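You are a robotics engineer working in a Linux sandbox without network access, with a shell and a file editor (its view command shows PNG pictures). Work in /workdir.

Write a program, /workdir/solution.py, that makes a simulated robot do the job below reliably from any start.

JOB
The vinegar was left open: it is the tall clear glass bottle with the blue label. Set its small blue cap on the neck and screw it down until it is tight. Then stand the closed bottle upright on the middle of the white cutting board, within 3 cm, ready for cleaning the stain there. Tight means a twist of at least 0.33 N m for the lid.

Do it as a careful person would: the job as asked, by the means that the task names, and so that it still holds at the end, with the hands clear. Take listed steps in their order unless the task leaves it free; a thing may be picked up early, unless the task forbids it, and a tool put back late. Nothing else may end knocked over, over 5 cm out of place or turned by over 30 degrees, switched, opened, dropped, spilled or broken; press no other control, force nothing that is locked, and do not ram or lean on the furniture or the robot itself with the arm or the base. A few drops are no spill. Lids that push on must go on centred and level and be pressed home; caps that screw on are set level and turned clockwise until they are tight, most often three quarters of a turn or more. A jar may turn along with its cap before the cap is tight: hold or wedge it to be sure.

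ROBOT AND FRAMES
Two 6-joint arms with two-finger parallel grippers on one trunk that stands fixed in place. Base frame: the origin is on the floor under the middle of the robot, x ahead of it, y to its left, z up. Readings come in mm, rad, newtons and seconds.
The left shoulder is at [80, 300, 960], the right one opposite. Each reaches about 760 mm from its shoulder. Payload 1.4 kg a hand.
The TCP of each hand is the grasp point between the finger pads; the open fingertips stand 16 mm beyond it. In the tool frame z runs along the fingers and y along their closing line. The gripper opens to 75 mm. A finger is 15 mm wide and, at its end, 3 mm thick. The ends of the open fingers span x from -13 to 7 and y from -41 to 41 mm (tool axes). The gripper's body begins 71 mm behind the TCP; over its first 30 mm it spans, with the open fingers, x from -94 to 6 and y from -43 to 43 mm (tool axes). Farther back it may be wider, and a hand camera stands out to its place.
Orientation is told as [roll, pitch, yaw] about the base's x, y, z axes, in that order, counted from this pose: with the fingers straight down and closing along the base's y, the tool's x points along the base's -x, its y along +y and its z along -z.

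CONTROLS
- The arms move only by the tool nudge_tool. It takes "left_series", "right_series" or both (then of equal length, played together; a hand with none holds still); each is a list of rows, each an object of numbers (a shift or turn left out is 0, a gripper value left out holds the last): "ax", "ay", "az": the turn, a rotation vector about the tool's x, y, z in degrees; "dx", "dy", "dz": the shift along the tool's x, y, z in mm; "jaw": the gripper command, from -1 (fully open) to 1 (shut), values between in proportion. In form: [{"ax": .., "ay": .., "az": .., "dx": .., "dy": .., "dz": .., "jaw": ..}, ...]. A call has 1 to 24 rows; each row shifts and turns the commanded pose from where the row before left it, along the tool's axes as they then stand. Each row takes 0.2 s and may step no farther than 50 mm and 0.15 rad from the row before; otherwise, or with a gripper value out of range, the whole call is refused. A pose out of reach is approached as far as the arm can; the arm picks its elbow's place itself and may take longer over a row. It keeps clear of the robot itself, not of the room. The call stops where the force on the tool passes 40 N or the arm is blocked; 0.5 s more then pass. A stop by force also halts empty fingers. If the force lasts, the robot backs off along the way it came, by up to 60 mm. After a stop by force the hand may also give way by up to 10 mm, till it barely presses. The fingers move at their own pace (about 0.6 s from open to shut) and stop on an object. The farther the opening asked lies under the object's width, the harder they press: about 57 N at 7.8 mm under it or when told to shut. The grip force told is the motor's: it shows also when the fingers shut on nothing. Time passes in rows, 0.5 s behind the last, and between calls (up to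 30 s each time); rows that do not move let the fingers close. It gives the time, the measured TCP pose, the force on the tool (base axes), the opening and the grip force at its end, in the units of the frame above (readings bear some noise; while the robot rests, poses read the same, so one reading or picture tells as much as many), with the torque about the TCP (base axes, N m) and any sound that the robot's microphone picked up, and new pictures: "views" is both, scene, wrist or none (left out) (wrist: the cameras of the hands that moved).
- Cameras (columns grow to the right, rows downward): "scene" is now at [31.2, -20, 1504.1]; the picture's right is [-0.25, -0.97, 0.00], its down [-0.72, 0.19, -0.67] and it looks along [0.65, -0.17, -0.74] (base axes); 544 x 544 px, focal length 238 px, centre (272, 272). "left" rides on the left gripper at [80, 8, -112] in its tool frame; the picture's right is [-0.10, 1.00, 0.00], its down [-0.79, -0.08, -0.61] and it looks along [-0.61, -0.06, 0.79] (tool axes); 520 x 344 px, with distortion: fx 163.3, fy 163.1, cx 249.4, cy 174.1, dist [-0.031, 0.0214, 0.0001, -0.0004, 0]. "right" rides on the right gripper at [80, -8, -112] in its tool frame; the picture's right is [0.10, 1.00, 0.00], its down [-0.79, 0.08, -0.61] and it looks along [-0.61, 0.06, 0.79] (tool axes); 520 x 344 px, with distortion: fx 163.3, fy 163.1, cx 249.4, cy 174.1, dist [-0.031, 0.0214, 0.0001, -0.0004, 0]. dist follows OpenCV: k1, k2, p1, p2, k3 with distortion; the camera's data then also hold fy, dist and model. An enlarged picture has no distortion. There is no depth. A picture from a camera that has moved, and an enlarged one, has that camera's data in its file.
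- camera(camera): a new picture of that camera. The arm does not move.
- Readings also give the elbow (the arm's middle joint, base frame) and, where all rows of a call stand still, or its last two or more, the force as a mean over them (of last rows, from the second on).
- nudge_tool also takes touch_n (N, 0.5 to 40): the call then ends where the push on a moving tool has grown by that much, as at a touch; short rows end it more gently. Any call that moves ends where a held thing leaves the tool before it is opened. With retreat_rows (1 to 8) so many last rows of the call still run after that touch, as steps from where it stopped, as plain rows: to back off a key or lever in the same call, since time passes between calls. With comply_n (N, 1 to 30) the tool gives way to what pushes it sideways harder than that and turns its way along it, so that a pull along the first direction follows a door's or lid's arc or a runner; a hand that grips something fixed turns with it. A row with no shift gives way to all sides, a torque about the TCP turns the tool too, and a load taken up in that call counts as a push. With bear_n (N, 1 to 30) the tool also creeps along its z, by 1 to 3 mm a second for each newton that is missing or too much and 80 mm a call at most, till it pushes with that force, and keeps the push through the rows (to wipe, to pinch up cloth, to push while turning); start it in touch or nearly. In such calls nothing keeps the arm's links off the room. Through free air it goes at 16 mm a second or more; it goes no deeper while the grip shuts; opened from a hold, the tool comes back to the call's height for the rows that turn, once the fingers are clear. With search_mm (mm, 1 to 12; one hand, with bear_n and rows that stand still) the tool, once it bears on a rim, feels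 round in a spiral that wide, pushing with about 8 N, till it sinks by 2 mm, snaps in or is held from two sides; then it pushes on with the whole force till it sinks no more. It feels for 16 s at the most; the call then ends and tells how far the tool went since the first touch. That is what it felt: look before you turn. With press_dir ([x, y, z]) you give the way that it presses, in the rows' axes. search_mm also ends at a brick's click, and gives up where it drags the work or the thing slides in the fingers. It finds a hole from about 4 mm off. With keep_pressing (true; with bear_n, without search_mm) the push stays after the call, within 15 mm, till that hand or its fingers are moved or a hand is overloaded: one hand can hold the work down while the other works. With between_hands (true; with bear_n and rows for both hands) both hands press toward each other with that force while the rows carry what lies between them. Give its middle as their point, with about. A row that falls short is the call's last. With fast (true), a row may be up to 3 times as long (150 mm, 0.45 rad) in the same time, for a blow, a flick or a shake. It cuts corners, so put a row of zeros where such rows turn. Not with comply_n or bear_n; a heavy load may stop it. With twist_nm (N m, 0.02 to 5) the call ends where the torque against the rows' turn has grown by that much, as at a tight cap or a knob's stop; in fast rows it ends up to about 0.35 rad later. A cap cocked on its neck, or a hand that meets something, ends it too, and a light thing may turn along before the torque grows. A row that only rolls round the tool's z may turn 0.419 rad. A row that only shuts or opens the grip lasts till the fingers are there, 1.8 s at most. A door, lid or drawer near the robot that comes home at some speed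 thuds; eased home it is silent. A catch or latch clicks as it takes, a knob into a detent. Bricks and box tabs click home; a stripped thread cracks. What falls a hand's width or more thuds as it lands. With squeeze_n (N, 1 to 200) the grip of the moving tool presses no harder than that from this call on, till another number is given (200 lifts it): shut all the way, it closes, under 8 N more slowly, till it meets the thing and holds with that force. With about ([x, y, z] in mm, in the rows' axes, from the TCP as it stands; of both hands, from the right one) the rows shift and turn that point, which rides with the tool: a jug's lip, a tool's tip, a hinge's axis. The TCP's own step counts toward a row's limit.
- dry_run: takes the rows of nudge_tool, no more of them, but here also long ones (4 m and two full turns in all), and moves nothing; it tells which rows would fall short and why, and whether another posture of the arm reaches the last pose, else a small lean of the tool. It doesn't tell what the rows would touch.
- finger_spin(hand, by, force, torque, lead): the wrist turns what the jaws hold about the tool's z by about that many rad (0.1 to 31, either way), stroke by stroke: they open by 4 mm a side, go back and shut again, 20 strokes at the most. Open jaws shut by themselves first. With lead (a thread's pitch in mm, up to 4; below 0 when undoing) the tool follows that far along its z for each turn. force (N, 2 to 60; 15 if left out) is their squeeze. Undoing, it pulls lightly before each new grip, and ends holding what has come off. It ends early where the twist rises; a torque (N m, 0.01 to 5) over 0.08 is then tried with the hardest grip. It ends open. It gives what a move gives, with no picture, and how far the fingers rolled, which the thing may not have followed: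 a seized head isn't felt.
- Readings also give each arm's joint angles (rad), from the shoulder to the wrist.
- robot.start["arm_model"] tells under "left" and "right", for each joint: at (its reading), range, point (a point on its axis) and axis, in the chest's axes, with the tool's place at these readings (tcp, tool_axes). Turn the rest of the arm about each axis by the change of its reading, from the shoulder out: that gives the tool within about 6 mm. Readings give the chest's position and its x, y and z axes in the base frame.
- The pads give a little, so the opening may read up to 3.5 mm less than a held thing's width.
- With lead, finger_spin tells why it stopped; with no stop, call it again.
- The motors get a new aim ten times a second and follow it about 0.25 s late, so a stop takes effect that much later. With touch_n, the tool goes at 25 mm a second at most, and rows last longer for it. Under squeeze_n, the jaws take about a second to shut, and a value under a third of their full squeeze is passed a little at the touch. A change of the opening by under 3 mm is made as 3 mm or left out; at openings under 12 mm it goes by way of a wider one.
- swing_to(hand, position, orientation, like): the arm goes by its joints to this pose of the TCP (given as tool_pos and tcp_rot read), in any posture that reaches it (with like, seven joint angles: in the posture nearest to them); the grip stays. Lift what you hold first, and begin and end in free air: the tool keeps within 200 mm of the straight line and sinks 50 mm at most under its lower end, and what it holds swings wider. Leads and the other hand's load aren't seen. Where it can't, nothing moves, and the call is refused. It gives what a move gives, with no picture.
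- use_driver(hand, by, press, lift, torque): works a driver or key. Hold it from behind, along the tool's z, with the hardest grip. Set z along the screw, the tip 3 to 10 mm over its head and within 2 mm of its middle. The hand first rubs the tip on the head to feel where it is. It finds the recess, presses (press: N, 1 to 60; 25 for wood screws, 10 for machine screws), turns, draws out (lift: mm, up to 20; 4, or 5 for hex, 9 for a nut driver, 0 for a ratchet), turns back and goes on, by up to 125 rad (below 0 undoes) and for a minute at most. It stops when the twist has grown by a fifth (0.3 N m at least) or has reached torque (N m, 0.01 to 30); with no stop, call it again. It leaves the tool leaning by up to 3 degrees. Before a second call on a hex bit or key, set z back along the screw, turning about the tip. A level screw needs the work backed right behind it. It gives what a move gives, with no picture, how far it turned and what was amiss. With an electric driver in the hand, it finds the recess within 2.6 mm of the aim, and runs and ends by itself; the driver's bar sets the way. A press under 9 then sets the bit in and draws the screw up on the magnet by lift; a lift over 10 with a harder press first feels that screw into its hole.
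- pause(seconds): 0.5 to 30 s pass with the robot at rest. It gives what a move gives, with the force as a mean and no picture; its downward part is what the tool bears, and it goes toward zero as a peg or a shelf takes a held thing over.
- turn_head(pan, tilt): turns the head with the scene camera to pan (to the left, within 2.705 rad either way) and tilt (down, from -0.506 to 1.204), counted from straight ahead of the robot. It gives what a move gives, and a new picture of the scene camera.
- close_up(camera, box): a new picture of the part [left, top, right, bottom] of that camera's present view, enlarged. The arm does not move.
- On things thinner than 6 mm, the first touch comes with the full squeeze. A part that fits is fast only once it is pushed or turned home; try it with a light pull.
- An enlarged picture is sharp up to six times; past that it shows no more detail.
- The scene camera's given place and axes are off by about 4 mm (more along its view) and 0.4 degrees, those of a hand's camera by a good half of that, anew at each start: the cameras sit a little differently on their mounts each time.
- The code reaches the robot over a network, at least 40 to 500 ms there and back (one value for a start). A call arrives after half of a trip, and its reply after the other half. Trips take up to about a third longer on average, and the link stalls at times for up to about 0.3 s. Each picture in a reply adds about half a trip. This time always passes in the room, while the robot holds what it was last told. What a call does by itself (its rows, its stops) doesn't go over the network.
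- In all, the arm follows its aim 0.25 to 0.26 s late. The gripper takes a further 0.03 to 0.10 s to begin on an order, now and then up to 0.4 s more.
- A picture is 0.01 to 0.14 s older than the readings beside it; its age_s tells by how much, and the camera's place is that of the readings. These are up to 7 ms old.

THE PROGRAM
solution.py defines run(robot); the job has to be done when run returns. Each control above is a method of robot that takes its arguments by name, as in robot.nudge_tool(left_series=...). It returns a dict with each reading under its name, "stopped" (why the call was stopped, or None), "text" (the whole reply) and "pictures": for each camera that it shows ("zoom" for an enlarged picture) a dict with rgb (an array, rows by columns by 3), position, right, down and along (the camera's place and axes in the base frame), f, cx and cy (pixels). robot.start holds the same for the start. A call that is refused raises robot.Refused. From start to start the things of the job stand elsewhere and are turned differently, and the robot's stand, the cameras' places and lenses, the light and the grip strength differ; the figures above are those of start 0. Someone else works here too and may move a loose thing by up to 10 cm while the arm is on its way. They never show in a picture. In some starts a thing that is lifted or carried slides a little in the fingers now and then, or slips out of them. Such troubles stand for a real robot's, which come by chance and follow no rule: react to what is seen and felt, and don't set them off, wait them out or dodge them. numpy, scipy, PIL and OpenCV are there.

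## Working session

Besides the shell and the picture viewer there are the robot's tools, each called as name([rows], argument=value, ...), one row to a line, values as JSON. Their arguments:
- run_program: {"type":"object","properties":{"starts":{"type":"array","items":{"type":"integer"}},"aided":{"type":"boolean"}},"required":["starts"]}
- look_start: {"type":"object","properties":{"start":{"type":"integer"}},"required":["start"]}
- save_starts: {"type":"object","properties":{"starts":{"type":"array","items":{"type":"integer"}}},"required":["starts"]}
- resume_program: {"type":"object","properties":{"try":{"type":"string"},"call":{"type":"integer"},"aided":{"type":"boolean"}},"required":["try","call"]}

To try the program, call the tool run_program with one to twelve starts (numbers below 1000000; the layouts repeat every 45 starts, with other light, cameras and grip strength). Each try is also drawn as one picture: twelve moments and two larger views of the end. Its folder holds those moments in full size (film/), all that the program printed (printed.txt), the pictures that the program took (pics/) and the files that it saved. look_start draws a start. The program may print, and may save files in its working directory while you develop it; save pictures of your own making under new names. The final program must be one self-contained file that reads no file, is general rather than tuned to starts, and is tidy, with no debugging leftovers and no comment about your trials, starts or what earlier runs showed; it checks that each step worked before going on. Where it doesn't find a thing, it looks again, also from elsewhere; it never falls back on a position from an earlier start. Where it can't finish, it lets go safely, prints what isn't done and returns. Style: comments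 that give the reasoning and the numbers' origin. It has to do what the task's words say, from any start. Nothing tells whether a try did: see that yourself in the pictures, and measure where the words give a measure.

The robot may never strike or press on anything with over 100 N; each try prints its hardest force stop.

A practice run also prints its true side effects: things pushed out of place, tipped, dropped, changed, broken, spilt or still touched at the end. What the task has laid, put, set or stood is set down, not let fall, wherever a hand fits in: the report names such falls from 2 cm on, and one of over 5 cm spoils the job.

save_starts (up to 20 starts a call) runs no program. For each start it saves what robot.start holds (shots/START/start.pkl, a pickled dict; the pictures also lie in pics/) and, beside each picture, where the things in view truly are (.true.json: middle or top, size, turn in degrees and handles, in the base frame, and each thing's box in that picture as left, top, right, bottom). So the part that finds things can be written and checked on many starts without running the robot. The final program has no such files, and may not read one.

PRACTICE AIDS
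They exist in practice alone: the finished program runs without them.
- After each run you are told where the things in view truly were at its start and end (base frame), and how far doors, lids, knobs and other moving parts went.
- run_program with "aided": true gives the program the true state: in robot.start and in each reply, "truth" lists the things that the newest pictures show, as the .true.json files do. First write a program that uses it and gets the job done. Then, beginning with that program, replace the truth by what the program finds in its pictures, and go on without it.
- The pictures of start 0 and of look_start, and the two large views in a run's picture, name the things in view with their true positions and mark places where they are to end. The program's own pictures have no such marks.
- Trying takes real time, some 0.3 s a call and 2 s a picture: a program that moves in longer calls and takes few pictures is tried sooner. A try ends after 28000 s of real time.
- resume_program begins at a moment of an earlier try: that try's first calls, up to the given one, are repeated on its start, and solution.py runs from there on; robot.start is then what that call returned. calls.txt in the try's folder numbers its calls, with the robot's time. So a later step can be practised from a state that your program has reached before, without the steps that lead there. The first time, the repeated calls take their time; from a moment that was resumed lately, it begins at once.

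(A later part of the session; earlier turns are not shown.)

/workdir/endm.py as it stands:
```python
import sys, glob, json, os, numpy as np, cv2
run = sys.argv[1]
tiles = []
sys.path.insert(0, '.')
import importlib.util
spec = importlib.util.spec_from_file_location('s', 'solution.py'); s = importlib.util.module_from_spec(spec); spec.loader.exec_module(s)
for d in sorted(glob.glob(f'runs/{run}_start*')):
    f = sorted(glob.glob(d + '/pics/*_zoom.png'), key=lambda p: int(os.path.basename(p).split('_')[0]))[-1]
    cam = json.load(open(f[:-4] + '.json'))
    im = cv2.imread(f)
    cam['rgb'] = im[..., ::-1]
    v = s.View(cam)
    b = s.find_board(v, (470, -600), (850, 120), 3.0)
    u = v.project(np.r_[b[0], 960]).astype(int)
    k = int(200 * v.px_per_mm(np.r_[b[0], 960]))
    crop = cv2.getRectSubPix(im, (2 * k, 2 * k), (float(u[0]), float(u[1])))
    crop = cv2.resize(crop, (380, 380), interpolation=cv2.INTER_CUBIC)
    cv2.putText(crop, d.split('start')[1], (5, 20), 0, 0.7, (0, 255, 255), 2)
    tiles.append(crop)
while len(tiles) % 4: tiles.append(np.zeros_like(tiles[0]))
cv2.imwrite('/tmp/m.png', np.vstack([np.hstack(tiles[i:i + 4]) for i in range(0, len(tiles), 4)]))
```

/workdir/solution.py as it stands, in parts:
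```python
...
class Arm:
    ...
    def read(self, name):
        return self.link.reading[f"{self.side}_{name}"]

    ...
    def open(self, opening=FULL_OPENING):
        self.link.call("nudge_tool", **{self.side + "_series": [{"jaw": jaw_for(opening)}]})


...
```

```bash
cd /workdir && python3 endm.py 049 && cmp solution.py runs/049_start9034/solution.py && cmp solution.py runs/048_start4536/solution.py && echo same && python3 - <<'EOF'
import ast, re, numpy as np
src=open('solution.py').read(); t=ast.parse(src)
defs={n.name for n in ast.walk(t) if isinstance(n,(ast.FunctionDef,ast.ClassDef))}|{n.id for s in t.body if isinstance(s,ast.Assign) for n in ast.walk(s) if isinstance(n,ast.Name) and isinstance(n.ctx,ast.Store)}
print('unused:',[d for d in defs if len(re.findall(r'\b%s\b'%d,src))<2])
print('file io:',[n.lineno for n in ast.walk(t) if isinstance(n,ast.Name) and n.id=='open'], re.findall(r'truth|pickle|\.load\(|trial|earlier run',src))
E=[(3,6),(3,-1),(5,5),(13,0),(7,-2),(4,6),(8,1),(7,-3),(4,4),(5,6),(7,6),(10,5),(5,5),(5,7),(7,-3),(1,2),(6,4),(4,6),(2,5),(6,1),(1,2),(12,-3),(6,7),(5,3)]
print('max offset',np.linalg.norm(E,axis=1).max())
EOF
grep -c Setback runs/04[89]_*/printed.txt | grep -v ":0"
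```

```text
same
unused: []
file io: [] []
max offset 13.0
runs/048_start4538/printed.txt:1
runs/048_start4539/printed.txt:3
runs/049_start9019/printed.txt:1
runs/049_start9032/printed.txt:2
runs/049_start9034/printed.txt:1
```

View /tmp/m.png

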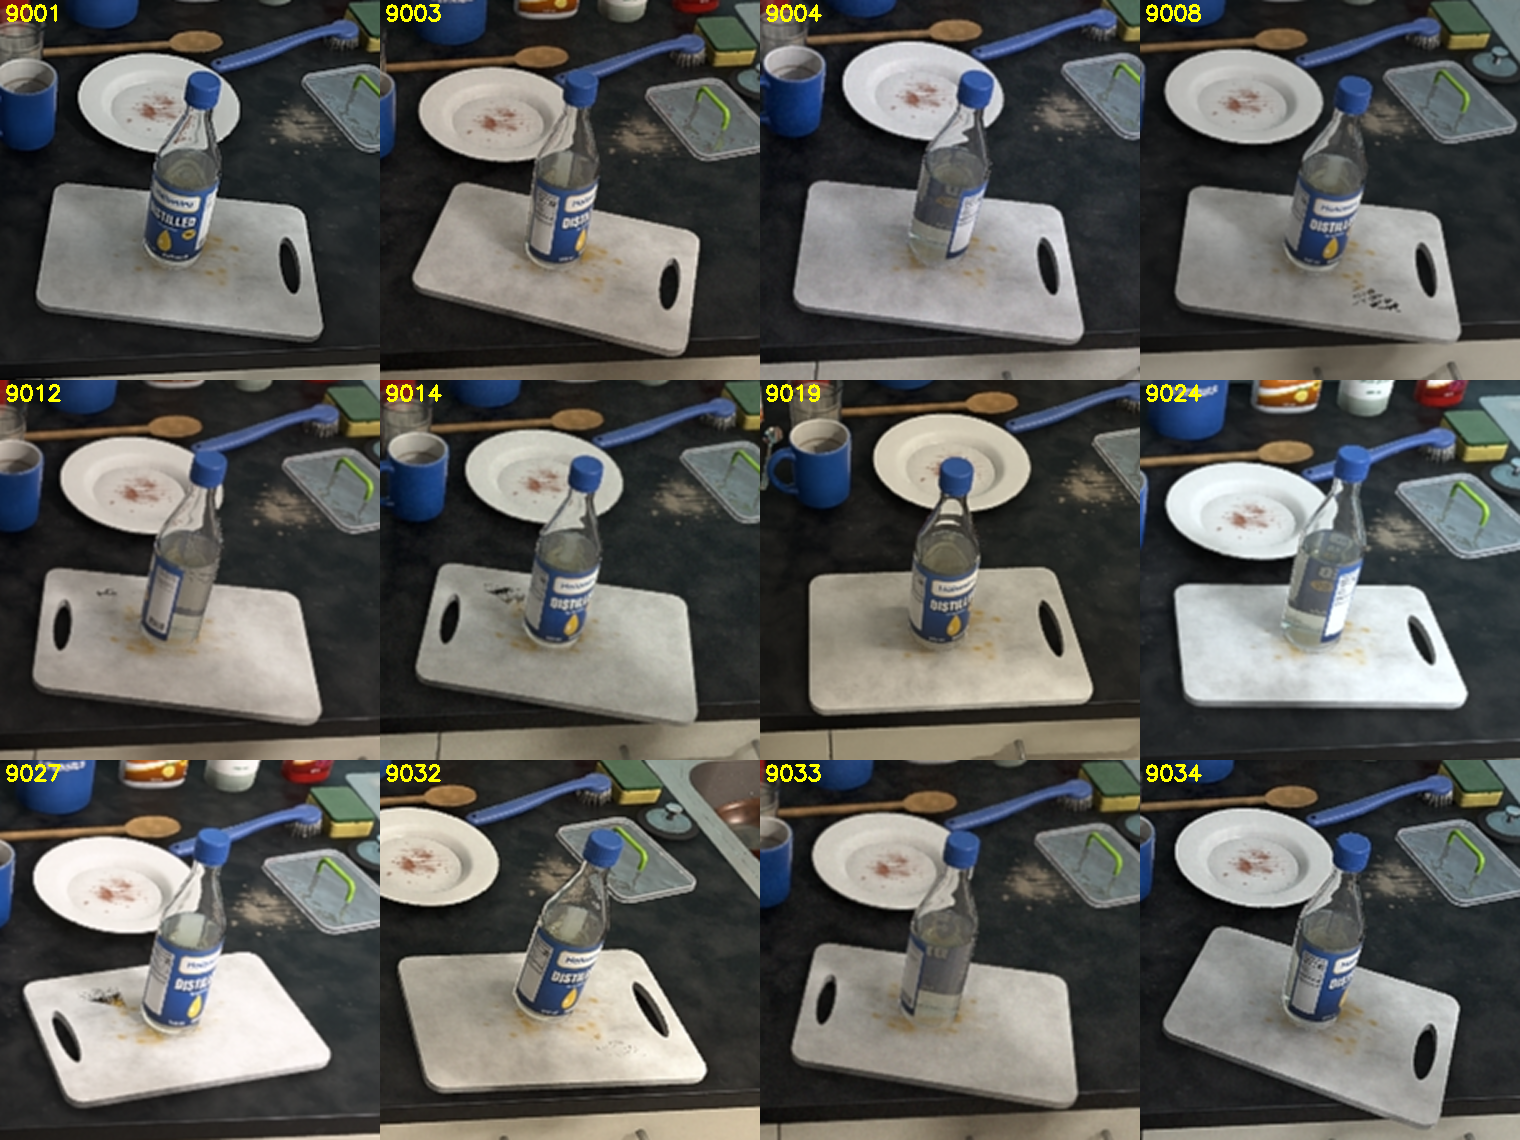

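```bash
cd /workdir && for r in 048_start4538 048_start4539 049_start9019 049_start9032 049_start9034; do echo $r $(grep -B1 pause runs/$r/calls.txt | awk '{print $1":"$4}' | tr '\n' ' '); done
```

```text
048_start4538 32:swing_to 33:pause
048_start4539 179:swing_to 180:pause --: 204:swing_to 205:pause --: 231:swing_to 232:pause
049_start9019 33:swing_to 34:pause
049_start9032 29:swing_to 30:pause --: 58:swing_to 59:pause
049_start9034 27:swing_to 28:pause
```

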